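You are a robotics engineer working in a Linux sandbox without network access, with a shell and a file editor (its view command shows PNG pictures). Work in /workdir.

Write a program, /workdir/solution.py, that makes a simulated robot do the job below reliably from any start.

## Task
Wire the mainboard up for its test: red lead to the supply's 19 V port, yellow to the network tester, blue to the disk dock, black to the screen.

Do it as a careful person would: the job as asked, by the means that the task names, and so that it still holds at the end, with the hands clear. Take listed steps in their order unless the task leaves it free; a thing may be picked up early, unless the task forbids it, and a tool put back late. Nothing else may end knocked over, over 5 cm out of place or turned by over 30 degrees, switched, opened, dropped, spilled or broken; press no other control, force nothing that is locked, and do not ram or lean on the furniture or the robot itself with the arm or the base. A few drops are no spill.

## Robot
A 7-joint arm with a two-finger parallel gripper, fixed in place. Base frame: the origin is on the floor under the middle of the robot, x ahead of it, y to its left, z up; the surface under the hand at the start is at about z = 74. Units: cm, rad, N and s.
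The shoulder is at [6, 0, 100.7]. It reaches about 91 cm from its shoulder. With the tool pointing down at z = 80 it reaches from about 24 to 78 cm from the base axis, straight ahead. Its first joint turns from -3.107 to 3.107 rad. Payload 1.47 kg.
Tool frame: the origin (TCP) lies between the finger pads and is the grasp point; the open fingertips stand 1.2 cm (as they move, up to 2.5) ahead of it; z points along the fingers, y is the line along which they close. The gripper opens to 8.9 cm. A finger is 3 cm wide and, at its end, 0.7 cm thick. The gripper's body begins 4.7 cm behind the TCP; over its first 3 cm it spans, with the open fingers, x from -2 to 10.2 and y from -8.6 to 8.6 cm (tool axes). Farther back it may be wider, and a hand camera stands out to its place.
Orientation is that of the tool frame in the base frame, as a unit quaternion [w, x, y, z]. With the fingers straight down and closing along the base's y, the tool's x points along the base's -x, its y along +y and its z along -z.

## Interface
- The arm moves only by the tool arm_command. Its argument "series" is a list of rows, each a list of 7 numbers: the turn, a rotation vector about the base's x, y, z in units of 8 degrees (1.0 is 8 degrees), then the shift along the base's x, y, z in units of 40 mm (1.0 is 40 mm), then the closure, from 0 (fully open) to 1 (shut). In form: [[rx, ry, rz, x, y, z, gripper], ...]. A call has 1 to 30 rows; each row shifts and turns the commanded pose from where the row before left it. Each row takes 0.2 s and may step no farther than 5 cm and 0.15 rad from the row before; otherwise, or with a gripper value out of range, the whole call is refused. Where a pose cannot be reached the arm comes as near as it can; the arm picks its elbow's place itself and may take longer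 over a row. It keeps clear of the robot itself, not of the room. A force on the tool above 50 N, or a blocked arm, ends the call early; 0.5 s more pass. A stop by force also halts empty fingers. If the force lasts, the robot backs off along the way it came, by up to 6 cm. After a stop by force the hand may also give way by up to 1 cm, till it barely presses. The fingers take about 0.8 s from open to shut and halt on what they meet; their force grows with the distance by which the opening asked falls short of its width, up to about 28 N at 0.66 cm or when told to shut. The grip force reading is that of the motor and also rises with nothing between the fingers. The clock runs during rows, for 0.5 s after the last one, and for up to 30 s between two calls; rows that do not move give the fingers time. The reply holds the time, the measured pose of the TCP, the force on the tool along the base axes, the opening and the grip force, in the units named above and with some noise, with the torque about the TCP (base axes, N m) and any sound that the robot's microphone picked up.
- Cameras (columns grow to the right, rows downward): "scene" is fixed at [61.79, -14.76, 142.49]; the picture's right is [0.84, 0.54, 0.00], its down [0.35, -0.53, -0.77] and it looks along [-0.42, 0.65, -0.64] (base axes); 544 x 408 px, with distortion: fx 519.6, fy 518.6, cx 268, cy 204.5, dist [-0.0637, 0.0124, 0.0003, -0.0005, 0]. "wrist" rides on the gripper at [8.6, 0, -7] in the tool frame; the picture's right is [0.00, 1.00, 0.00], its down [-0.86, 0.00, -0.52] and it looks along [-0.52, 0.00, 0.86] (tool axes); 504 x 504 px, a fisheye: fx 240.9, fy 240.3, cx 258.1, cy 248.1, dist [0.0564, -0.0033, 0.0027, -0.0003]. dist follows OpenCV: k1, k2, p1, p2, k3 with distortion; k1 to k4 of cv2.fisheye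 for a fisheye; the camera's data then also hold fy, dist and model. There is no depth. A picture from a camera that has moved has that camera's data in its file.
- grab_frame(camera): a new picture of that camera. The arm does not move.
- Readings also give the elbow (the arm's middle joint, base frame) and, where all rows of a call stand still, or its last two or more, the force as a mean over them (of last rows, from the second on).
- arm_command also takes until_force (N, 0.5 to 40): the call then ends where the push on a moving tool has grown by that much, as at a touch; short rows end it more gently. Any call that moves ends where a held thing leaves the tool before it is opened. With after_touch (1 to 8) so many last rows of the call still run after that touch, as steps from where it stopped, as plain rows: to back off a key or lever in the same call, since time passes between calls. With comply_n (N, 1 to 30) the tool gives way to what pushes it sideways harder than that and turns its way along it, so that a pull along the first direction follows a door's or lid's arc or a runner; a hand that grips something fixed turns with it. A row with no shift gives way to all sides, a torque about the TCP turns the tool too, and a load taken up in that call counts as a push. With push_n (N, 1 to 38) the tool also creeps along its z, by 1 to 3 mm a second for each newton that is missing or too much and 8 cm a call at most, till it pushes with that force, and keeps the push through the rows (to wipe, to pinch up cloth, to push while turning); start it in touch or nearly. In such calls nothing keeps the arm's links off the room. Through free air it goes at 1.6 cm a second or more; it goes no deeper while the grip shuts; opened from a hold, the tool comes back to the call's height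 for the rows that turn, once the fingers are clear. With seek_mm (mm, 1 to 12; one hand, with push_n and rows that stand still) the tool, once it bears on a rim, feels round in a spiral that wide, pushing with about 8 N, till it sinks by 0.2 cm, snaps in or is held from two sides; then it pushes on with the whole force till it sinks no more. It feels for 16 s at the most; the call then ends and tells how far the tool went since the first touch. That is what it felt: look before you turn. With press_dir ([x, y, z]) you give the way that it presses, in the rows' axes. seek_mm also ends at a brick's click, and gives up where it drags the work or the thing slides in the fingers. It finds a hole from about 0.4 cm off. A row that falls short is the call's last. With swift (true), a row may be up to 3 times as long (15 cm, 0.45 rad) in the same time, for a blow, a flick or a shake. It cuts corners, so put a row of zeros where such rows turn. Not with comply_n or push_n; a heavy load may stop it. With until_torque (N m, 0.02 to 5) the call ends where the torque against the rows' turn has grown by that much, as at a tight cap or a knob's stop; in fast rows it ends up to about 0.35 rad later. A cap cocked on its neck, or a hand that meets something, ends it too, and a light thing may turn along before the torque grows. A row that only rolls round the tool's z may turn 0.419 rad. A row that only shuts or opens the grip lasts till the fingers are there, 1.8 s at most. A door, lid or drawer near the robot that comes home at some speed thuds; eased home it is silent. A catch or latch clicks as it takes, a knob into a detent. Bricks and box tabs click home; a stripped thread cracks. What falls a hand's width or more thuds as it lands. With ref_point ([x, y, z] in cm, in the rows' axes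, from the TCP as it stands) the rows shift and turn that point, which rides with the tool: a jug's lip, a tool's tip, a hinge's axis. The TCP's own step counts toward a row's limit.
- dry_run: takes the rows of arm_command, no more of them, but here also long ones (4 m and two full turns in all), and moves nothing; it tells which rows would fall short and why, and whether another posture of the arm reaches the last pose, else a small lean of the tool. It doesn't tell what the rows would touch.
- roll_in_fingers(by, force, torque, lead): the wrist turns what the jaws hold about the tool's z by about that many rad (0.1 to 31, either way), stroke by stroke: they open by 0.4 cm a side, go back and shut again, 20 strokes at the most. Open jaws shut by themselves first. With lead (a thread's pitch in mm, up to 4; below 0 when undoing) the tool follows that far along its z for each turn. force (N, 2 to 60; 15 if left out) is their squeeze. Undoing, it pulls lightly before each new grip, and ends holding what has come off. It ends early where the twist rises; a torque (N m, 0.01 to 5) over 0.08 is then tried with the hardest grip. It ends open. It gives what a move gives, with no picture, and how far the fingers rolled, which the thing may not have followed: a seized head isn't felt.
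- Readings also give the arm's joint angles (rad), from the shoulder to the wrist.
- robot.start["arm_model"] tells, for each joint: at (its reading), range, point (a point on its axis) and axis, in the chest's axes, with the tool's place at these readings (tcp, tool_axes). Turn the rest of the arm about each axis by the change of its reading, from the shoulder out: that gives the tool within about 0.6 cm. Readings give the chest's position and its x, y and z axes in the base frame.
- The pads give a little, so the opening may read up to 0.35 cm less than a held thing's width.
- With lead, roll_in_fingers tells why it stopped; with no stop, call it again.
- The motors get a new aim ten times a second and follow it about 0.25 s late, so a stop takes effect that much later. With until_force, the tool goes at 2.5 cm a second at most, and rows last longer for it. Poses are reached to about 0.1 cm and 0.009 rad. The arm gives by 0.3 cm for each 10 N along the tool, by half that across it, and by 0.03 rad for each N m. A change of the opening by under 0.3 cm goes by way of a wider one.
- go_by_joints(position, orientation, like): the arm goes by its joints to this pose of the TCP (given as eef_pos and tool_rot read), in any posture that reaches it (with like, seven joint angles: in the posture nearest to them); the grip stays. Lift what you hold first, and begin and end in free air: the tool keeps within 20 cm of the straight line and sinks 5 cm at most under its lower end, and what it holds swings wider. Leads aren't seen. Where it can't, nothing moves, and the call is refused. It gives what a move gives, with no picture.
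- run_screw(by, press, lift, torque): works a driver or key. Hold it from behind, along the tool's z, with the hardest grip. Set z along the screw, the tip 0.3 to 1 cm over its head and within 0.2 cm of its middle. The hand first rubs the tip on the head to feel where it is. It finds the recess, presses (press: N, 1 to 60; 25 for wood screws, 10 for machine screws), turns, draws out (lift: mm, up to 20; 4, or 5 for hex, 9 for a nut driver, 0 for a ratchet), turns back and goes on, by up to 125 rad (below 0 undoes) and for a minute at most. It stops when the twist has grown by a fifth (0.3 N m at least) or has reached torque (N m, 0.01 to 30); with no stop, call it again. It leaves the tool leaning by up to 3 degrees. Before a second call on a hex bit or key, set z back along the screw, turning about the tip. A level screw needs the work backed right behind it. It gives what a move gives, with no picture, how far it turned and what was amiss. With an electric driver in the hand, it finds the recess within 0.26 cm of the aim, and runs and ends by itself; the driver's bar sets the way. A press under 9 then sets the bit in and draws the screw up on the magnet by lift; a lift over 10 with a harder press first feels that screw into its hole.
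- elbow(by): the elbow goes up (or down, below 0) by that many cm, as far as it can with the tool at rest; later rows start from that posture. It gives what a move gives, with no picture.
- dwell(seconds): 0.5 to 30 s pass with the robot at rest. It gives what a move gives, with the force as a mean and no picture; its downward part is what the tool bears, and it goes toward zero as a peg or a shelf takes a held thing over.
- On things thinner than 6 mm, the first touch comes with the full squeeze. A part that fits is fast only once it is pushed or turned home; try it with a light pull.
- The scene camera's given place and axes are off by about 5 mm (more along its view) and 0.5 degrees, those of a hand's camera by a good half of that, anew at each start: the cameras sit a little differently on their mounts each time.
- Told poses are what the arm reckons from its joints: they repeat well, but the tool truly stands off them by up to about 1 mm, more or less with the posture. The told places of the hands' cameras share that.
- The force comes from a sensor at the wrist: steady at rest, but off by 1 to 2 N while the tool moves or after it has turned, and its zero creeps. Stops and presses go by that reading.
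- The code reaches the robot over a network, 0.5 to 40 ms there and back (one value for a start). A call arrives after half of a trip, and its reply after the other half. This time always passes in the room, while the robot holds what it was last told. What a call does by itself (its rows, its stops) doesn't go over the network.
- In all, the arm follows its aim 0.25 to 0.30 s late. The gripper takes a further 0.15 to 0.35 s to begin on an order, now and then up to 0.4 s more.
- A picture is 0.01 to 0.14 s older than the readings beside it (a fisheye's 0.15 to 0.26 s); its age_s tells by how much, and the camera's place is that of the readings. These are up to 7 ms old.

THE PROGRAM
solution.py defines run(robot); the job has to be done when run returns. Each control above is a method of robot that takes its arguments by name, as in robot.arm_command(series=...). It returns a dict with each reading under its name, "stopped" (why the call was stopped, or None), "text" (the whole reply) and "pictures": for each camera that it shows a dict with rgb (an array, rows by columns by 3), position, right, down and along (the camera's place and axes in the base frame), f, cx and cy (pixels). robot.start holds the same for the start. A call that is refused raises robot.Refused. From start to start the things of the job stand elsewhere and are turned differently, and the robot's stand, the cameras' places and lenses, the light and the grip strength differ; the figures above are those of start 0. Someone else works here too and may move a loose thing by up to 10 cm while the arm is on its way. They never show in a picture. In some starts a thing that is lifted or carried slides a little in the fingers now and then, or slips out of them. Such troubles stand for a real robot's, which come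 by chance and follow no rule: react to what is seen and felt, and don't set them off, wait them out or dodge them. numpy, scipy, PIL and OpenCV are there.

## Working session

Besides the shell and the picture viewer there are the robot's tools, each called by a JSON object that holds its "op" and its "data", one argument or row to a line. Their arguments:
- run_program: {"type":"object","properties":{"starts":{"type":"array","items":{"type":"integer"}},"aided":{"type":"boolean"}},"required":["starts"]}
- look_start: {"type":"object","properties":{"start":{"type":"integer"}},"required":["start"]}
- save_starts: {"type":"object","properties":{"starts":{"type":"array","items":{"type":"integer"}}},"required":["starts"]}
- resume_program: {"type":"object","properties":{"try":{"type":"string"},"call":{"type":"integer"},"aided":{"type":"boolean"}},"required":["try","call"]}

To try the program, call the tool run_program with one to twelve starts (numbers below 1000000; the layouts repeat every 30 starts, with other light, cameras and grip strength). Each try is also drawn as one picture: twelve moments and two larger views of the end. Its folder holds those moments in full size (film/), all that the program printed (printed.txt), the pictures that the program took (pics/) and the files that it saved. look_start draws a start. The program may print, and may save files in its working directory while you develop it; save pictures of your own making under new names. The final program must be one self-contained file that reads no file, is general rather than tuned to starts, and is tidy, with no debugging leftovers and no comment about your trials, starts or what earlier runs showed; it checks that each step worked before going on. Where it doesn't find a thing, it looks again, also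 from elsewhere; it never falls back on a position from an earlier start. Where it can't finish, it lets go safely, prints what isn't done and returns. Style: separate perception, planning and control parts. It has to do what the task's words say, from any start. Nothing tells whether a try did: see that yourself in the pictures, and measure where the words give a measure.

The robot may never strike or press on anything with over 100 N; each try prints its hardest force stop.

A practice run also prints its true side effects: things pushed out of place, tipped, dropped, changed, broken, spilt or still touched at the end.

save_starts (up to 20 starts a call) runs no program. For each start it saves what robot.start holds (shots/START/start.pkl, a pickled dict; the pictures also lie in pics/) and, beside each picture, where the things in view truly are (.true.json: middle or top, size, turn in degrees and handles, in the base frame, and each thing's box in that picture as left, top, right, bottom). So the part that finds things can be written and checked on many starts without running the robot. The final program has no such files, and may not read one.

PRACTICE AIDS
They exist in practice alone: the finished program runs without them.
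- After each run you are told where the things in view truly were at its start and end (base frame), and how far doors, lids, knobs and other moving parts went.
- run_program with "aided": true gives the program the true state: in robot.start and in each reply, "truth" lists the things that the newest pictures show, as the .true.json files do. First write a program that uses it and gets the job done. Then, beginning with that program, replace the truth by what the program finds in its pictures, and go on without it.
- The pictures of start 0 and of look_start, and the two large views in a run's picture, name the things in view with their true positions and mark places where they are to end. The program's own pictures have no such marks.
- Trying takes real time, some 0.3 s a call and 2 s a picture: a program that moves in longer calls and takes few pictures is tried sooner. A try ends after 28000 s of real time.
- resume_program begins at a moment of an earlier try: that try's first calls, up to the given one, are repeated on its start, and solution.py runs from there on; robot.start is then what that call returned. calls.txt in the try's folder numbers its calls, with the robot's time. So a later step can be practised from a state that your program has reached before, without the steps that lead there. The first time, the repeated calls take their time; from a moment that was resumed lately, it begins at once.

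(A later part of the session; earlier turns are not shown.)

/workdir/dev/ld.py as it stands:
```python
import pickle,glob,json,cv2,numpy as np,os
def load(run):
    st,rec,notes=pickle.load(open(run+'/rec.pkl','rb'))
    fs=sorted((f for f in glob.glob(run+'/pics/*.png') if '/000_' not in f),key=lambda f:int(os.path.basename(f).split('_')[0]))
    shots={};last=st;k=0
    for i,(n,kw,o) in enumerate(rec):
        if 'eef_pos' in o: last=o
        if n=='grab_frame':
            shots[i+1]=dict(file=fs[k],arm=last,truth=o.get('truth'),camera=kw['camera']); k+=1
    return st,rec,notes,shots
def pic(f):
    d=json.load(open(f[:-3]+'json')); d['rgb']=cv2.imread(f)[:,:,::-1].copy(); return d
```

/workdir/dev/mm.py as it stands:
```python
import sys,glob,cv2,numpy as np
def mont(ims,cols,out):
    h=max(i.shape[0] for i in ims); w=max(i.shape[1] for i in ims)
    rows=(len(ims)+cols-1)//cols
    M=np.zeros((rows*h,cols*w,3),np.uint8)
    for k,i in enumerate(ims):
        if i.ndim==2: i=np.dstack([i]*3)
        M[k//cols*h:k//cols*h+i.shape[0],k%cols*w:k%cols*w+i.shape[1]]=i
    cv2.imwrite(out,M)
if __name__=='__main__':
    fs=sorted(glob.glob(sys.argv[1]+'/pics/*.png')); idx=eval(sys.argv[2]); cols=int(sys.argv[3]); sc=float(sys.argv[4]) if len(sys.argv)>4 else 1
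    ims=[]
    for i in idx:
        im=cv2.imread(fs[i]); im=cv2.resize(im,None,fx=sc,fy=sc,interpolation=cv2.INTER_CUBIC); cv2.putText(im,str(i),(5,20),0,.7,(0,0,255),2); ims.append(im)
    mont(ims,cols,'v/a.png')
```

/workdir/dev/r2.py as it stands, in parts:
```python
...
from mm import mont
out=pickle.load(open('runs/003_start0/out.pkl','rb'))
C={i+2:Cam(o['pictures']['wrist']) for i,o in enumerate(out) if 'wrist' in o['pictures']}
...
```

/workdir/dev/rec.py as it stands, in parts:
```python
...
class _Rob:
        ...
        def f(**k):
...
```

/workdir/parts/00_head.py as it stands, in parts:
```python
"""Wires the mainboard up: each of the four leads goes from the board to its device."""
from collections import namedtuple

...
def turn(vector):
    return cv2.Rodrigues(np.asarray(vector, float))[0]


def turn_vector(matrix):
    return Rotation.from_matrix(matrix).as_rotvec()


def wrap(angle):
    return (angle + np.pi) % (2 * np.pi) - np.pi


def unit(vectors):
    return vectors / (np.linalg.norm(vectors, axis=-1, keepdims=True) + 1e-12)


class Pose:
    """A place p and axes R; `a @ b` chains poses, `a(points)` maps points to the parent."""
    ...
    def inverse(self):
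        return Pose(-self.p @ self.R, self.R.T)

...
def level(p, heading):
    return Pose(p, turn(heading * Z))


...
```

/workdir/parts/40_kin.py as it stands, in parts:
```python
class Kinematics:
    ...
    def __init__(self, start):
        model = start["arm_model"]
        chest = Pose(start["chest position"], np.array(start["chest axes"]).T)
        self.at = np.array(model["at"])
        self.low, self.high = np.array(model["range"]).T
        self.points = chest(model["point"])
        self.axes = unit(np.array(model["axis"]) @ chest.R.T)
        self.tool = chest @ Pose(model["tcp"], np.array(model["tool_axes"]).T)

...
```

View /workdir/v/a.png

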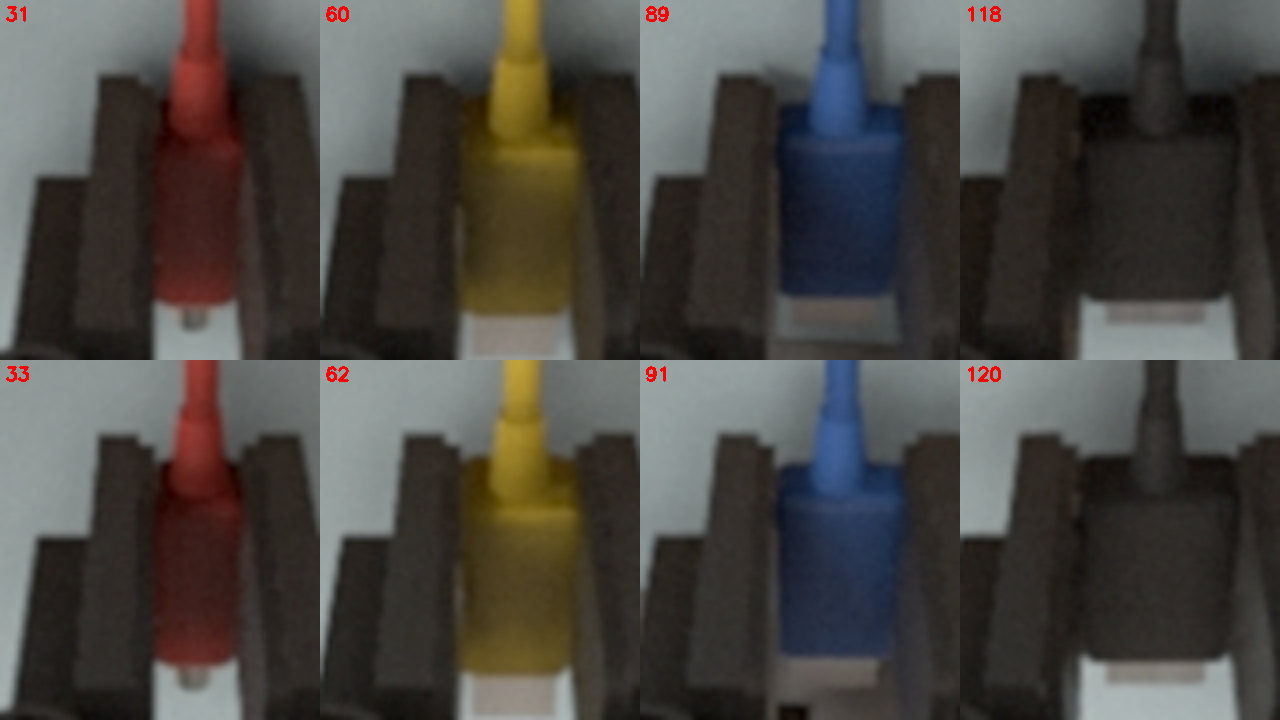

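```bash
cd /workdir; cat > parts/10_things.py <<'E'
# ======================================================================================
# What the things look like
#
# Bench frame: on the mat under the middle of the board's port panel; x points into the
# devices, y to the left. Plug frame: middle of the body's front face; x along the tip.
# ======================================================================================

TABLE_HEIGHT = 74.0
MAT_SIZE = np.array([43.0, 50.0])
MAT_MIDDLE = -6.1

FULL_OPENING = 8.9
FINGER_HALF_WIDTH = 1.5
FINGER_THICKNESS = 0.7

Mark = namedtuple("Mark", "style text width height place")
PORTS = {
    "board DC IN": Mark("round hole", "", 0.65, 0.65, (0, 6.3, 2.6)),
    "board LAN": Mark("hole", "", 1.3, 0.92, (0, 2.1, 2.6)),
    "board USB": Mark("hole", "", 1.34, 0.58, (0, -2.1, 2.6)),
    "board VIDEO": Mark("hole", "", 1.52, 0.58, (0, -6.3, 2.6)),
    "supply left": Mark("round rimmed hole", "", 0.72, 0.72, (0, 20.8, 2.4)),
    "supply right": Mark("round rimmed hole", "", 0.72, 0.72, (0, 16.8, 2.4)),
    "tester LAN": Mark("hole", "", 1.3, 0.92, (2.5, 13.2, 7.4)),
    "dock USB": Mark("rimmed hole", "", 1.38, 0.64, (0, -13.3, 2.4)),
    "screen VIDEO": Mark("rim", "", 1.58, 0.64, (2.5, -19.6, 7.2)),
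}
LABELS = [
    Mark("dark", "DC IN", 2.85, 0.78, (0.04, 6.31, 3.96)),
    Mark("dark", "LAN", 2.3, 0.8, (0.04, 2.07, 3.96)),
    Mark("dark", "USB", 2.3, 0.8, (0.04, -2.08, 3.96)),
    Mark("dark", "VIDEO", 3.3, 0.75, (0.04, -6.26, 3.96)),
    Mark("light", "POWER", 3.2, 0.65, (0.04, 14.82, 5.16)),
    Mark("dark", "LAN", 2.3, 0.8, (2.54, 13.17, 8.75)),
    Mark("light", "USB", 2.3, 0.8, (0.04, -13.29, 3.76)),
    Mark("light", "VIDEO", 3.3, 0.75, (2.54, -19.56, 8.56)),
]
LABEL_OVER_PORT = np.array([0.04, -0.03, 1.36])
MARKS = list(PORTS.values()) + LABELS

Lead = namedtuple("Lead", "colour width height tip_length tip_width tip_height")
LEADS = [
    Lead("red", 1.1, 1.1, 0.95, 0.55, 0.55),
    Lead("yellow", 1.4, 1.3, 1.3, 1.17, 0.8),
    Lead("blue", 1.6, 0.9, 0.9, 1.2, 0.45),
    Lead("black", 2.0, 1.1, 0.9, 1.39, 0.45),
]
BODY_LENGTH = 3.0
BOOT_LENGTH = 1.0
ROUNDING = 0.12


def finger_reach(opening):
    """How far the fingertips stand ahead of the TCP; they swing on 5.5 cm links."""
    return np.sqrt(5.5 ** 2 - (opening / 2 - 0.9) ** 2) - 3.0


E
cat > parts/20_see.py <<'E'
# ======================================================================================
# Perception
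# ======================================================================================


def sample(image, pixels, method=cv2.INTER_LINEAR, outside=0):
    pixels = np.asarray(pixels, np.float32)
    return cv2.remap(image, pixels[..., 0], pixels[..., 1], method, borderValue=outside)


def peak_offset(before, at, after):
    return np.clip((before - after) / np.minimum(2 * (before - 2 * at + after), -1e-9), -1, 1)


class Picture:
    """An image with its lens and place; a hand camera's also knows the tool's pose."""

    def __init__(self, data, tool=None, mount=None, opening=None):
        self.rgb = np.asarray(data["rgb"], np.float32)
        self.grey = self.rgb.mean(axis=2)
        self.focal = np.array([data["f"], data.get("fy", data["f"])])
        self.centre = np.array([data["cx"], data["cy"]])
        self.dist = np.array(data.get("dist", np.zeros(5)), float)
        self.fisheye = data.get("model") == "fisheye"
        axes = Rotation.from_matrix(np.array([data["right"], data["down"], data["along"]]).T)
        self.tool = tool or Pose()
        self.mount = mount or self.tool.inverse() @ Pose(data["position"], axes.as_matrix())
        self.opening = opening
        self.clear = np.ones(self.grey.shape, np.uint8)
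        if opening is not None:
            self.hide_hand()

    @property
    def pose(self):
        return self.tool @ self.mount

    def lens(self, points):
        """Pixels of points given in the camera's axes."""
        k, side, depth = self.dist, points[..., :2], points[..., 2:]
        radius = np.linalg.norm(side, axis=-1, keepdims=True) + 1e-12
        if self.fisheye:
            t = np.arctan2(radius, depth)
            bent = t * np.polyval([*k[3::-1], 1], t * t)
        else:
            t = radius / np.maximum(depth, 1e-3)
            bent = t * np.polyval([k[4], k[1], k[0], 1], np.minimum(t * t, 1))
        return np.clip(side / radius * bent * self.focal + self.centre, -9999, 9999)

    def pixels(self, points):
        return self.lens(self.pose.inverse()(points))

    def hand_pixels(self, points):
        return self.lens(self.mount.inverse()(points))

    def hide_hand(self):
        rows, columns = np.indices(self.clear.shape)
        self.clear[np.hypot(columns - self.centre[0], rows - self.centre[1]) > 1.14 * self.focal[0]] = 0
        self.clear[int(self.hand_pixels([2.2, 0, -4.4])[1]):] = 0
        half, end = self.opening / 2, finger_reach(self.opening)
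        for side in (1, -1):
            for reach, thick, low, high in ((1.55, 0.8, -0.1, 2.2), (1.55, 1.4, 1.8, 4.5), (1.9, 2.2, 3.9, 6), (1.9, 4.2, 5.2, 7)):
                corners = [(x, side * (half + y), end - z) for x in (-reach, reach) for y in (-0.03, thick) for z in (low, high)]
                cv2.fillConvexPoly(self.clear, cv2.convexHull(self.hand_pixels(corners).round().astype(np.int32)), 0)


# ---- The bench ------------------------------------------------------------------------


def find_mat(pictures):
    """The bench frame, roughly, from the blue mat's outline on the brown table; or None."""
    cell, size = 0.5, 360
    columns, rows = np.meshgrid(np.arange(size), np.arange(size))
    ground = np.stack([columns * cell - 60, rows * cell - 80, np.full(rows.shape, TABLE_HEIGHT)], axis=-1)
    slopes = np.zeros((size, size, 2), np.float32)
    for picture in pictures:
        smooth = cv2.GaussianBlur(picture.rgb, (0, 0), 0.8) + 12
        blueness = np.where(picture.clear, np.log(smooth[..., 2] / smooth[..., 0]), np.nan)
        top = cv2.GaussianBlur(sample(blueness, picture.pixels(ground), outside=np.nan), (5, 5), 1.0)
        slope = np.nan_to_num(np.stack(np.gradient(top)[::-1], axis=-1)) / 0.15
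        slopes += slope / np.maximum(1, np.linalg.norm(slope, axis=-1, keepdims=True)) / len(pictures)
    spectrum = np.fft.rfft2(slopes, axes=(0, 1))
    run_along, one = np.linspace(-1, 1, 80), np.ones(80)
    outline = np.vstack([np.c_[-one, run_along], np.c_[one, run_along], np.c_[run_along, one], np.c_[run_along, -one]])
    inward = np.repeat([[1, 0], [-1, 0], [0, -1], [0, 1]], 80, axis=0)
    best, mat = 0.3, None
    for heading in np.radians(np.arange(0, 180, 1.5)):
        axes = turn(heading * Z)[:2, :2].T
        cells = np.round(outline * MAT_SIZE / 2 @ axes / cell).astype(int) % size
        kernel = np.zeros_like(slopes)
        np.add.at(kernel, (cells[:, 1], cells[:, 0]), inward @ axes / len(outline))
        score = np.fft.irfft2((spectrum * np.conj(np.fft.rfft2(kernel, axes=(0, 1)))).sum(axis=-1))
        if score.max() > best:
            middle = ground.reshape(-1, 3)[score.argmax()]
            best, mat = score.max(), level(middle, heading + np.pi * (axes[0] @ middle[:2] < 0))
    return mat and mat @ Pose(-MAT_MIDDLE * X)


MARK_CELL = 0.04


@lru_cache(maxsize=None)
def draw_mark(mark):
    """A port or a label as seen from straight ahead."""
    columns, rows = (2 * round((size / 2 + 0.24) / MARK_CELL) + 1 for size in (mark.width, mark.height))
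    x, y = np.meshgrid(*((np.arange(4 * n) - (4 * n - 1) / 2) * MARK_CELL / 4 for n in (columns, rows)))
    if mark.text:
        sheet = cv2.putText(np.zeros((200, 800), np.uint8), mark.text, (20, 140), cv2.FONT_HERSHEY_SIMPLEX, 4, 255, 15)
        left, top, width, height = cv2.boundingRect(sheet)
        ink = sample(sheet, np.dstack([left + (x / mark.width + 0.5) * width, top + (y / mark.height + 0.5) * height]))
        drawing = ink if mark.style == "light" else 255 - ink
    else:
        if "round" in mark.style:
            distance = np.hypot(x, y) - mark.width / 2
        else:
            distance = np.maximum(abs(x) - mark.width / 2, abs(y) - mark.height / 2)
        rim, face = {"hole": (0.5, 1), "rimmed hole": (1, 0.55), "rim": (1, 0.15)}[mark.style.replace("round ", "")]
        drawing = np.select([distance < -0.04, distance < 0.04], [0, rim], face)
    return cv2.resize(drawing.astype(np.float32), (columns, rows), interpolation=cv2.INTER_AREA)


def match_mark(picture, bench, mark, reach):
    """Seeks a mark within `reach` of its place on the device's front: (pixel, likeness)."""
    drawing, margin = draw_mark(mark), int(reach / MARK_CELL)
    rows, columns = np.array(drawing.shape) + 2 * margin
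    right, down = np.meshgrid(np.arange(columns) - (columns - 1) / 2, np.arange(rows) - (rows - 1) / 2)
    pixels = picture.pixels(bench(mark.place - MARK_CELL * (right[..., None] * Y + down[..., None] * Z)))
    middle = pixels[rows // 2:, columns // 2:]
    across, upright = np.linalg.norm([middle[0, 1] - middle[0, 0], middle[1, 0] - middle[0, 0]], axis=1)
    core = pixels[margin:-margin, margin:-margin]
    if min(across, upright) < 7 * MARK_CELL or not sample(picture.clear, core, cv2.INTER_NEAREST).all():
        return None, 0.0
    blurred = cv2.GaussianBlur(drawing, (0, 0), 0.8 / across, sigmaY=0.8 / upright)
    likeness = cv2.matchTemplate(sample(picture.grey, pixels, cv2.INTER_CUBIC), blurred, cv2.TM_CCOEFF_NORMED)
    row, column = np.unravel_index(likeness.argmax(), likeness.shape)
    if not (0 < row < 2 * margin and 0 < column < 2 * margin):
        return None, 0.0
    down = row - margin + peak_offset(*likeness[row - 1:row + 2, column])
    right = column - margin + peak_offset(*likeness[row, column - 1:column + 2])
    return picture.pixels(bench(mark.place - MARK_CELL * (right * Y + down * Z))), likeness[row, column]


def find_marks(picture, bench, marks, reach):
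    """The marks that the picture shows: their places on the bench and their pixels."""
    matches = [(mark.place, *match_mark(picture, bench, mark, reach)) for mark in marks]
    found = [(*place, *pixel) for place, pixel, likeness in matches if likeness > 0.68]
    return np.hsplit(np.reshape(found, (-1, 5)), [3])


def finger_outline(opening):
    """Points on the fingers' edges in the tool frame, a step along each, and a step outwards."""
    half, end = opening / 2, finger_reach(opening)
    edges = [((1.1, 0, FP[0]), (-1.1, 0, FP[0]), Z, 10),
             ((FP[1], 0, -0.5), (FP[1], 0, -3.0), -X, 12),
             ((FP[2], 0.35, 0), (FP[2], 0.55, 0), Z, 4),
             ((FP[2], FP[3], -0.2), (FP[2], FP[4], -1.1), Y, 8)]
    outline = [[(p + step + [0, half, end]) * [1, side, 1] for step in (0, 0.01 * unit(np.subtract(b, a)), 0.01 * out)]
               for side in (1, -1) for a, b, out, count in edges for p in np.linspace(a, b, count)]
    return np.array(outline).swapaxes(0, 1)


def find_fingers(pictures, mount, reach):
    """Where the dark fingers end in pictures taken at one opening: (points, pixels, normals)."""
    outline = finger_outline(pictures[0].opening)
    pixels, along, outward = pictures[0].lens(mount.inverse()(outline))
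    normals = unit((along - pixels)[:, ::-1] * [1, -1])
    normals *= np.sign(((outward - pixels) * normals).sum(axis=1, keepdims=True))
    grey = cv2.GaussianBlur(np.mean([picture.grey for picture in pictures], axis=0), (0, 0), 0.7)

    def contrast(places):
        inner, outer = (sample(grey, places + way * normals, cv2.INTER_CUBIC) for way in (-0.8, 0.8))
        return outer - inner

    shifts = np.mgrid[-reach:reach + 1, -reach:reach + 1].reshape(2, -1).T
    scores = np.minimum(contrast(pixels + shifts[:, None]), 30)
    for finger in np.split(np.arange(len(pixels)), 2):
        pixels[finger] += shifts[scores[:, finger].sum(axis=1).argmax()]
    steps = np.arange(-3, 3.01, 0.25)
    profile = contrast(pixels + steps[:, None, None] * normals)
    weight = np.maximum(profile - 0.6 * profile.max(axis=0), 1e-9)
    pixels += (steps @ weight / weight.sum(axis=0))[:, None] * normals
    sharp = profile.max(axis=0) > 8
    return outline[0][sharp], pixels[sharp], normals[sharp]


def calibrate(pictures, bench):
    """Fits the bench's pose and the hand camera's mount to the marks and the open fingers."""
    told = mount = pictures[0].mount
    values = np.r_[bench.p, bench.heading, np.zeros(6)]
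    for marks, reach, finger_reach_px in ((LABELS, 1.6, 24), (MARKS, 0.4, 3), (MARKS, 0.25, 0)):
        seen = [(picture, *find_marks(picture, bench, marks, reach)) for picture in pictures]
        count = sum(len(places) for _, places, _ in seen)
        if count < 8:
            return None
        edge_points, edge_pixels, normals = find_fingers(pictures, mount, finger_reach_px)

        def poses(v):
            return level(v[:3], v[3]), told @ Pose(v[4:7], turn(v[7:]))

        def misfit(v):
            place, camera = poses(v)
            on_marks = [(p.lens(((p.tool @ camera).inverse() @ place)(places)) - pixels).ravel() for p, places, pixels in seen]
            on_fingers = ((pictures[0].lens(camera.inverse()(edge_points)) - edge_pixels) * normals).sum(axis=1)
            return np.concatenate(on_marks + [2 * on_fingers, v[4:7], v[7:] * 80])

        fit = least_squares(misfit, values, loss="soft_l1", f_scale=0.5, x_scale="jac")
        values = fit.x
        bench, mount = poses(values)
    log("calib", count, values, np.median(abs(fit.fun[:2 * count])), len(normals), np.median(abs(fit.fun[2 * count:])) / 2)  #D
    return (bench, mount) if np.median(abs(fit.fun[:2 * count])) < 0.6 else None


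def find_19_volt_port(pictures, bench):
    """Reads the labels over the supply's two ports."""
    def reads_19(port):
        place = tuple(PORTS[port].place + LABEL_OVER_PORT)
        likeness = np.array([[match_mark(picture, bench, Mark("light", text, 2.2, 0.8, place), 0.2)[1]
                              for text in ("19 V", "12 V")] for picture in pictures])
        legible = likeness[likeness.min(axis=1) > 0.5]
        log("19V", port, legible.tolist())  #D
        return (legible @ [1, -1]).sum() / max(len(legible), 1)

    return max(("supply left", "supply right"), key=reads_19)


E
sed -i 's/^from collections import namedtuple/from collections import namedtuple\nfrom functools import lru_cache/' parts/00_head.py
cat > dev/env.py <<'E'
import sys,glob; sys.path.insert(0,'dev')
from ld import *
from mm import mont
for _f in sorted(glob.glob('parts/*.py')): exec(compile(open(_f).read(),_f,'exec'))
np.set_printoptions(suppress=True,precision=3,linewidth=200)
VERB=[True]
def log(*a):
    if VERB[0]: print(*[round(float(x),3) if isinstance(x,(float,np.floating)) else x for x in a])
def keep(*a,**k): pass
def tool_of(a):
    w,x,y,z=a['tool_rot']; return Pose(a['eef_pos'],Rotation.from_quat([x,y,z,w]).as_matrix())
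def P_(s,mount=None): return Picture(pic(s['file']),tool_of(s['arm']),mount,s['arm']['width'])
E
cat > dev/t.py <<'E'
exec(open('dev/env.py').read())
FP=[-.1,-1.45,1.5,.7,.7]
for rep in range(2):
  D=[];ims=[]
  for s in (0,7,14):
    st,rec,_,sh=load(f'runs/005_start{s}')
    b=find_mat([Picture(pic(f'runs/005_start{s}/pics/000_scene.png')),P_(dict(file=f'runs/005_start{s}/pics/000_wrist.png',arm=st))])
    ps=[P_(sh[i]) for i in range(3,20,2)]
    b,m=calibrate(ps,b); print(m.p)
    for p in ps: p.mount=m
    D.append((ps,b,m,[find_marks(p,b,MARKS,.25) for p in ps],find_fingers(ps,m,1)))
    p=P_(sh[3],m); im=cv2.resize((np.mean([p.rgb for p in ps],0)*(1+.3*(1-p.clear[...,None]))).clip(0,255).astype('u1')[260:410,60:460,::-1],None,fx=3,fy=3)
    for u in D[-1][4][1]: cv2.circle(im,tuple(((u-[60,260]+.5)*3).astype(int)),1,(0,0,255),-1)
    ims.append(im)
  def res(v):
    global FP
    FP=v[:5]; o=[];f=[]
    for k,(ps,b,m,seen,(pts,px,n)) in enumerate(D):
        w=v[5+10*k:15+10*k]; B=b@level(w[:3],w[3]); M=m@Pose(w[4:7],turn(w[7:]))
        o+=[(p.lens(((p.tool@M).inverse()@B)(a))-c).ravel() for p,(a,c) in zip(ps,seen)]
        f.append(((ps[0].lens(M.inverse()(finger_outline(8.88)[0]))-px)*n).sum(1))
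    return np.concatenate(o+f)
  r=least_squares(res,np.r_[FP,np.zeros(30)],loss='soft_l1',f_scale=.4); FP=r.x[:5]; print(FP,r.x[5:].reshape(3,-1)); print(r.fun[-68*3:].reshape(3,2,34).mean(0).round(1))
print(find_19_volt_port(ps,b))
mont(ims[:2],1,'v/a.png')
E
python3 dev/t.py
```

```text
calib 75 [40.736 50.858 73.938  0.786 -0.018  0.054  0.153  0.005  0.001  0.001] 0.144 68 0.183
[ 8.403 -0.066 -6.968]Traceback (most recent call last):
  File "/workdir/dev/t.py", line 9, in <module>
    b,m=calibrate(ps,b); print(m.p)
    ^^^
TypeError: cannot unpack non-iterable NoneType object
```

View /workdir/v/a.png

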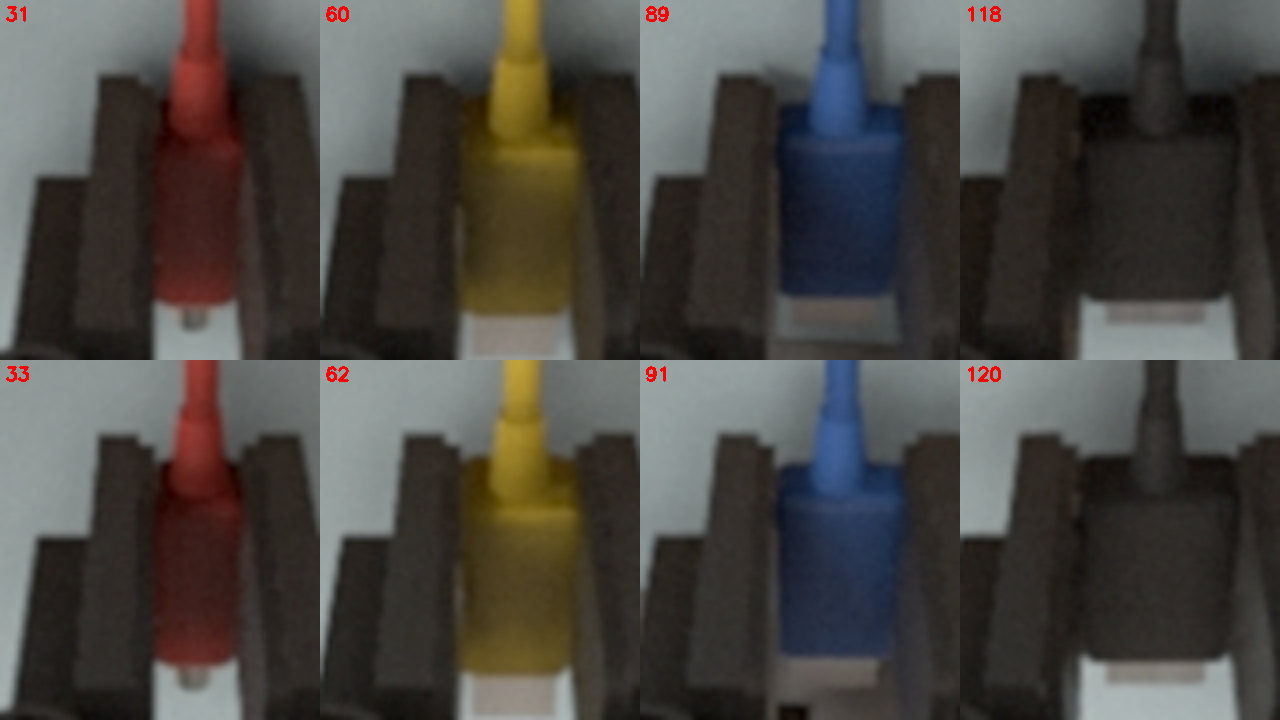

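```bash
cd /workdir; cat > dev/t2.py <<'E'
exec(open('dev/env.py').read())
for s in range(20):
    d=pickle.load(open(f'shots/{s}/start.pkl','rb'))
    b=find_mat([Picture(d['pictures']['scene']),Picture(d['pictures']['wrist'],tool_of(d),None,d['width'])])
    print(s,b and (b([-6.1,0,0])[:2],round(np.degrees(b.heading))),end='; ')
s=7
st,rec,_,sh=load(f'runs/005_start{s}')
b=find_mat([Picture(pic(f'runs/005_start{s}/pics/000_scene.png')),P_(dict(file=f'runs/005_start{s}/pics/000_wrist.png',arm=st))])
print(b.p)
for i in range(3,20,2):
    p=P_(sh[i]); print(p.mount.p,[round(float(match_mark(p,b,m,1.6)[1]),2) for m in LABELS])
E
python3 dev/t2.py
```

```text
0 (array([37. , 46.5]), 45); 1 (array([43., 47.]), 45); 2 (array([36. , 39.5]), 45); 3 (array([40. , 36.5]), 45); 4 (array([36.5, 39.5]), 45); 5 (array([36.5, 39. ]), 45); 6 (array([40., 43.]), 45); 7 (array([47., 44.]), 45); 8 (array([39.5, 51. ]), 45); 9 (array([46.5, 43. ]), 45); 10 (array([47., 43.]), 45); 11 (array([36.5, 39. ]), 45); 12 (array([43., 39.]), 45); 13 (array([29.5, 47. ]), 45); 14 (array([36., 47.]), 45); 15 (array([43.5, 46.5]), 45); 16 (array([47., 36.]), 45); 17 (array([43.5, 40. ]), 45); 18 (array([43.5, 32. ]), 45); 19 (array([32.5, 50.5]), 45); [51.313 48.313 74.   ]
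[ 8.669  0.093 -7.07 ] [0.0, 0.0, 0.0, 0.0, 0.0, 0.0, 0.0, 0.0]
[ 8.616  0.113 -7.09 ] [0.91, 0.92, 0.0, 0.0, 0.91, 0.94, 0.0, 0.0]
[ 8.66   0.078 -7.102] [0.93, 0.94, 0.0, 0.0, 0.93, 0.0, 0.0, 0.0]
[ 8.65   0.129 -7.082] [0.0, 0.0, 0.0, 0.0, 0.0, 0.0, 0.0, 0.0]
[ 8.6    0.114 -7.095] [0.91, 0.94, 0.96, 0.93, 0.94, 0.0, 0.98, 0.0]
[ 8.657  0.052 -7.142] [0.7, 0.0, 0.96, 0.93, 0.0, 0.0, 0.0, 0.0]
[ 8.658  0.123 -7.03 ] [0.91, 0.94, 0.96, 0.51, 0.94, 0.95, 0.0, 0.0]
[ 8.67   0.119 -7.088] [0.93, 0.94, 0.96, 0.91, 0.0, 0.0, 0.96, 0.91]
[ 8.563  0.092 -7.078] [0.0, 0.94, 0.96, 0.89, 0.92, 0.95, 0.0, 0.0]
```

```bash
cd /workdir; python3 - <<'E'
s=open('parts/20_see.py').read()
s=s.replace("""        bench, mount = poses(values)
""","""        bench, mount = poses(values)
        for picture in pictures:
            picture.mount = mount
""")
open('parts/20_see.py','w').write(s)
E
python3 dev/t.py
```

```text
calib 73 [40.735 50.863 73.946  0.786 -0.024  0.047  0.155  0.004  0.002  0.001] 0.147 68 0.168
[ 8.408 -0.071 -6.963]
calib 72 [51.429 47.207 73.946  0.782 -0.475  0.105  0.436  0.004 -0.003  0.003] 0.288 68 0.181
[ 8.353 -0.383 -6.753]
calib 68 [40.704 50.873 73.914  0.785  0.07  -0.004  0.533  0.     0.001  0.003] 0.188 68 0.183
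[ 8.442  0.145 -6.604]
[-0.13  -1.402  1.409  0.836  0.846] [[-0.038  0.003  0.031 -0.001  0.006 -0.035 -0.064 -0.001 -0.     0.   ]
 [-0.055 -0.012  0.019 -0.001  0.019 -0.033 -0.07  -0.001 -0.002  0.   ]
 [-0.038  0.01   0.037 -0.    -0.002 -0.041 -0.056 -0.002  0.     0.   ]]
[[ 0.   0.  -0.  -0.1 -0.  -0.  -0.   0.   0.1  0.   0.  -0.  -0.   0.  -0.   0.   0.   0.   0.  -0.  -0.   0.   0.1  0.1  0.   0.  -0.  -0.1 -0.1 -0.1 -0.1  0.  -0.  -0. ]
 [-0.  -0.1 -0.1  0.   0.   0.1 -0.   0.  -0.1  0.1  0.1 -0.   0.  -0.1 -0.1  0.   0.  -0.   0.  -0.  -0.   0.   0.1 -0.  -0.1 -0.1  0.2 -0.   0.   0.   0.1  0.  -0.   0.1]]
calib 74 [40.706 50.835 73.976  0.786 -0.012  0.013  0.09   0.003  0.001  0.002] 0.144 68 0.067
[ 8.47  -0.059 -7.001]
calib 72 [51.393 47.175 73.968  0.782 -0.471  0.067  0.372  0.003 -0.003  0.003] 0.287 68 0.089
[ 8.418 -0.379 -6.788]
calib 68 [40.672 50.847 73.948  0.785  0.067 -0.041  0.476 -0.001  0.001  0.002] 0.179 68 0.075
[ 8.503  0.142 -6.634]
[-0.129 -1.406  1.404  0.841  0.847] [[ 0.002  0.002 -0.002  0.    -0.004  0.009  0.002  0.     0.    -0.   ]
 [-0.005 -0.015 -0.003 -0.     0.015  0.01  -0.004  0.001 -0.001 -0.   ]
 [ 0.004  0.008  0.003 -0.    -0.     0.001  0.002 -0.     0.     0.001]]
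[[ 0.   0.  -0.  -0.1 -0.  -0.   0.   0.   0.  -0.  -0.   0.  -0.  -0.   0.1  0.   0.1 -0.   0.1 -0.1 -0.  -0.   0.1  0.1  0.  -0.   0.  -0.  -0.1 -0.  -0.   0.  -0.  -0.1]
 [-0.  -0.  -0.1  0.  -0.   0.1 -0.  -0.  -0.   0.1  0.  -0.   0.1 -0.  -0.1 -0.   0.  -0.   0.   0.  -0.  -0.   0.1  0.  -0.1 -0.1 -0.   0.1  0.   0.1  0.1 -0.   0.   0.1]]
19V supply left [[0.8774634599685669, 0.8300265669822693], [0.8538063764572144, 0.8039976954460144], [0.8601244688034058, 0.8556529879570007]]
19V supply right [[0.8501595854759216, 0.8886021375656128], [0.8287230730056763, 0.8817865252494812], [0.8301352262496948, 0.8985502123832703], [0.8579089641571045, 0.9199711680412292], [0.8326447606086731, 0.8907688856124878]]
supply left
```

```bash
cd /workdir; python3 - <<'E'
s=open('parts/20_see.py').read()
s=s.replace("""    edges = [((1.1, 0, FP[0]), (-1.1, 0, FP[0]), Z, 10),
             ((FP[1], 0, -0.5), (FP[1], 0, -3.0), -X, 12),
             ((FP[2], 0.35, 0), (FP[2], 0.55, 0), Z, 4),
             ((FP[2], FP[3], -0.2), (FP[2], FP[4], -1.1), Y, 8)]
""","""    wide, thick = FINGER_HALF_WIDTH, FINGER_THICKNESS
    edges = [((1.1, 0, -0.13), (-1.1, 0, -0.13), Z, 10),
             ((-wide, 0, -0.5), (-wide, 0, -3.0), -X, 12),
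             ((wide, 0.35, 0), (wide, 0.55, 0), Z, 4),
             ((wide, thick, -0.2), (wide, thick, -1.1), Y, 8)]
""")
open('parts/20_see.py','w').write(s)
s=open('parts/10_things.py').read()
s=s.replace("FINGER_HALF_WIDTH = 1.5","FINGER_HALF_WIDTH = 1.405").replace("FINGER_THICKNESS = 0.7","FINGER_THICKNESS = 0.845")
open('parts/10_things.py','w').write(s)
E
cat > parts/30_plugs.py <<'E'
# ---- The leads ------------------------------------------------------------------------


def ramp(values, low, high):
    return np.clip((values - low) / (high - low), 0, 1)


def grid(xs, ys, zs):
    return np.stack(np.meshgrid(xs, ys, zs, indexing="ij"), axis=-1).astype(float)


class View:
    """A picture with, for each lead, a map of how much each pixel has its colour."""

    def __init__(self, picture, bench):
        self.picture = picture
        on_mat = picture.pixels(bench(grid(np.arange(-26, -1, 0.5), np.arange(-24, 24, 0.5), 0)[:, :, 0]))
        colours = sample(picture.rgb, on_mat)[sample(picture.clear, on_mat, cv2.INTER_NEAREST) > 0]
        mat = np.median(colours if len(colours) else picture.rgb[picture.clear > 0], axis=0)
        self.relative = picture.rgb / mat
        r, g, b = cv2.split(cv2.GaussianBlur(self.relative, (0, 0), 0.6) + 0.03)
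        self.maps = {"red": ramp((r - g) / (r + g), 0.25, 0.42),
                     "yellow": ramp((g - b) / (g + b), 0.2, 0.36),
                     "blue": ramp((b - r) / (b + r), 0.14, 0.32)}
        dark = ramp(np.maximum(np.maximum(r, g), b), 0.62, 0.44)
        self.maps["black"] = dark * ramp(sum(self.maps.values()), 0.6, 0.1)
        self.any_lead = np.minimum(sum(self.maps.values()), 1)


def clutter(views, points):
    """How surely each point lies in a lead: it has to in every view that shows it."""
    flat = points.reshape(-1, points.shape[-2], 3)
    seen = [sample(np.where(view.picture.clear, view.any_lead, 2), view.picture.pixels(flat), cv2.INTER_NEAREST, 2) for view in views]
    return (np.min(seen, axis=0) % 2).reshape(points.shape[:-1])


def body_corners(lead, grow=0.0):
    width, height = lead.width / 2 + grow, lead.height / 2 + grow
    return grid([-BODY_LENGTH - grow, grow], [-width, width], [-height, height]).reshape(-1, 3)


BOOT = np.array([(-BODY_LENGTH - back, radius * np.cos(angle), radius * np.sin(angle))
                 for back, radius in ((0, 0.36), (BOOT_LENGTH + 0.3, 0.18)) for angle in np.arange(12) * np.pi / 6])


def outside_hull(corners, pixels):
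    """Signed distance of pixels from the corners' convex hull."""
    hull = corners[cv2.convexHull(corners.astype(np.float32), returnPoints=False)[:, 0]]
    normals = unit((np.roll(hull, -1, axis=0) - hull)[:, ::-1] * [1, -1])
    return (pixels @ normals.T - (hull * normals).sum(axis=1)).max(axis=1)


def fit_plug(views, lead, plug, leeway=(1, 1, 0, 0, 0, 0.5)):
    """Fits a plug's outline to its colour, with `leeway` to shift and turn in its own axes.

    Gives the pose and how well it fits, up to 1."""
    leeway = np.array(leeway, float)
    free = np.diag(leeway)[leeway > 0]
    body = body_corners(lead, -0.03)

    def pose_at(values):
        return plug @ Pose((values @ free)[:3], turn((values @ free)[3:]))

    def distance(picture, pose, pixels):
        return np.minimum(*(outside_hull(picture.pixels(pose(part)), pixels) for part in (body, BOOT)))

    values = np.zeros(len(free))
    for softness in (0.1, 0.04):
        pose, patches = pose_at(values), []
        for view in views:
            picture, own = view.picture, view.maps[lead.colour]
            middle = pose(-2 * X)
            scale = picture.focal[0] / np.linalg.norm(middle - picture.pose.p)
            span = np.arange(-3.2 * scale, 3.2 * scale, max(1, scale / 14))
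            pixels = picture.pixels(middle) + grid(span, span, 0).reshape(-1, 3)[:, :2]
            usable = sample(picture.clear * (view.any_lead - own < 0.5), pixels[None], cv2.INTER_NEAREST)[0] > 0
            pixels = pixels[usable & (distance(picture, pose, pixels) < 0.55 * scale)]
            if len(pixels) > 2.5 * min(scale, 14) ** 2:
                patches.append((picture, pixels, sample(own, pixels[None])[0], scale))
        if not patches:
            return plug, 0.0

        def misfit(v):
            moved = pose_at(v)
            return np.concatenate([0.5 - 0.5 * np.tanh(distance(picture, moved, pixels) / (2 * softness * scale)) - seen
                                   for picture, pixels, seen, scale in patches] + [v])

        values = least_squares(misfit, values, xtol=1e-3, ftol=1e-4, max_nfev=12).x
    pose = pose_at(values)
    away = np.concatenate([distance(picture, pose, pixels) / scale for picture, pixels, _, scale in patches])
    seen = np.concatenate([patch[2] for patch in patches])
    inner, outer = away < -0.08, away > 0.12
    return pose, seen[inner].sum() / (inner.sum() + 5) - seen[outer].sum() / (outer.sum() + 1)


def find_plugs(view, bench, lead):
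    """The lead's plugs that lie on the table, the surest first."""
    cell = 0.15
    ground = grid(np.arange(-33, 1.5, cell), np.arange(-32, 32, cell), 0.6 * lead.height)[:, :, 0]
    top = sample(view.maps[lead.colour] * view.picture.clear, view.picture.pixels(bench(ground)))
    top[ground[..., 0] > -0.4] = 0
    span = np.arange(-24, 25) * cell
    best, headings = np.zeros_like(top), np.zeros_like(top)
    for heading in np.arange(32) * np.pi / 16:
        along, across, _ = np.moveaxis(grid(span, span, 0)[:, :, 0] @ turn(heading * Z), -1, 0)
        beyond = np.maximum(abs(along) - BODY_LENGTH / 2, abs(across) - lead.width / 2)
        on_axis = (abs(across) < 0.22) & (beyond > 0.3) & (beyond < 1.2)
        zones = ((beyond < 0, 1), ((beyond > 0.35) & (beyond < 0.9), -1), (on_axis & (along < 0), 0.4), (on_axis & (along > 0), -0.4))
        score = cv2.filter2D(top, -1, sum(zone * weight / zone.sum() for zone, weight in zones))
        headings[score > best] = heading
        best = np.maximum(best, score)
    plugs = []
    for _ in range(4):
        index = np.unravel_index(best.argmax(), best.shape)
        if best[index] < 0.65:
            break
        middle = np.r_[ground[index][:2], lead.height / 2]
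        plug, fit = fit_plug([view], lead, bench @ level(middle, headings[index]) @ Pose(BODY_LENGTH / 2 * X))
        log("cand", lead.colour, middle, round(np.degrees(wrap(headings[index]))), best[index], fit)  #D
        if fit > 0.6:
            plugs.append(plug)
        best[np.linalg.norm(ground - ground[index], axis=-1) < 1.3] = 0
        best[(abs((plug.inverse() @ bench)(ground) + 2 * X) < [2.8, lead.width / 2 + 0.2, 9]).all(axis=-1)] = 0
    return plugs


E
cat > dev/t.py <<'E'
exec(open('dev/env.py').read())
import time
VERB[0]=False
CAL={}
for s in (0,7,14):
    st,rec,_,sh=load(f'runs/005_start{s}')
    b=find_mat([Picture(pic(f'runs/005_start{s}/pics/000_scene.png'))])
    b,m=calibrate([P_(sh[i]) for i in range(3,20,2)],b); CAL[s]=((b.p,b.R),(m.p,m.R))
    v=View(P_(sh[3],m),b)
    for lead,i in zip(LEADS,(23,52,81,110)):
        t=time.time(); ps=find_plugs(v,b,lead); t=time.time()-t
        tr=[level(x['centre'],np.radians(x['yaw']+90))@Pose((4-x['size'][2]/2)*X) for x in sh[3]['truth'] if x['name']==lead.colour+' plug']
        o=[]
        for p in ps:
            k=min((0,1),key=lambda k:np.linalg.norm(tr[k].p-p.p)); e=tr[k].inverse()@p; o.append((e.p[:2].round(2),round(np.degrees(e.heading))))
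            if k==0:
                q,f=fit_plug([v,View(P_(sh[i],m),b)],lead,p,(1,1,.3,0,.1,.5)); e=tr[k].inverse()@q; o.append(('close',e.p.round(2),np.degrees(turn_vector(e.R)).round(1),round(f,2)))
        print(s,lead.colour,round(t,2),*[x for a in o for x in a])
pickle.dump(CAL,open('dev/cal.pkl','wb'))
b,m=[Pose(*x) for x in CAL[0]]
out=pickle.load(open('runs/003_start0/out.pkl','rb'))
st=load('runs/005_start0')[3]; told=P_(st[3]).mount
C={}
for i,o in enumerate(out[:25]):
    if 'wrist' in o['pictures']:
        p=Picture(o['pictures']['wrist']); C[i+2]=View(Picture(o['pictures']['wrist'],p.pose@told.inverse(),m,8.88),b)
ims=[]
for lead,p,y in zip(LEADS,([24.6,51.5],[33.7,46.3],[36,41.5],[32.7,33.8]),(44,57,82,57)):
    ii=sorted(C,key=lambda i:np.linalg.norm(C[i].picture.pose.p[:2]-p)*2+C[i].picture.pose.p[2])
    q,f=fit_plug([C[i] for i in ii[:6]],lead,level([*p,74+lead.height/2],np.radians(y))@Pose(1.5*X),(1,1,.3,0,0,.5)); print(q.p[2]-lead.height/2,f)
    P=C[ii[0]].picture
    for z in (lead.height/2,lead.tip_height/2*(lead.colour!='red')):
        im=sample(P.rgb,P.pixels(q(grid(np.arange(-4.5,2,.01),np.arange(-1.2,1.2,.01),z)[:,:,0].swapaxes(0,1))),cv2.INTER_CUBIC).clip(0,255).astype('u1')[:,:,::-1].copy()
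        for x in range(0,650,10): cv2.line(im,(x,110),(x,114 if x%50 else 130),(0,255,0))
        ims.append(im)
mont(ims,2,'v/a.png')
E
python3 dev/t.py
```

```text
0 red 0.2 [-0.04 -0.03] 1 close [-0.06 -0.04  0.02] [ 0.  -3.6 -0.6] 0.9 [-0.07 -0.05] 0
0 yellow 0.17 [-0.1  -0.08] 0 [-0.07 -0.04] 1 close [-0.03  0.    0.04] [ 0.  -9.7  0.3] 0.95
0 blue 0.17 [-0.12 -0.17] -1 [-0.14 -0.06] 0 close [-0.13  0.01 -0.  ] [-0.   2.4  0.4] 0.93
0 black 0.24 [-0.03 -0.03] 0
7 red 0.19 [-0.04  0.03] 1 close [-0.18 -0.1   0.14] [ 0.  -2.8 -0.1] 0.89 [-0.   -0.04] 1
7 yellow 0.21 [-0.17 -0.11] 0 close [-0.23 -0.15  0.21] [-0.  -5.2 -0.5] 0.93 [-0.13 -0.12] 0
7 blue 0.16 [-0.19 -0.24] -2 [-0.08 -0.18] -1 close [ 0.07 -0.15 -0.14] [-0.  -0.3 -0.1] 0.93
7 black 0.22 [-0.27 -0.06] 0 [-0.28 -0.12] 0 close [-0.57 -0.09  0.56] [ 0.  -7.8  0.4] 0.85
14 red 0.16 [-0.15  0.19] 2 close [-0.29  0.03  0.18] [ 0.  -1.7  0.4] 0.91 [-0.06  0.16] 2
14 yellow 0.16 [-0.13  0.12] 1 close [-0.3   0.04  0.24] [ 0.  -3.3  0.6] 0.93 [-0.17  0.08] 1
14 blue 0.17 [-0.19  0.  ] -1 [-0.1   0.05] -1 close [ 0.02  0.03 -0.15] [-0.  -0.1  0.1] 0.93
14 black 0.22 [-0.1   0.15] -1 close [-0.04  0.14  0.45] [ -0.1 -10.9   1.1] 0.86
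74.01647811813788 0.9260443829266113
73.87338364272969 0.9472901603485471
73.90249124376136 0.9462017196062927
73.55522870329185 0.3974967357693334
```

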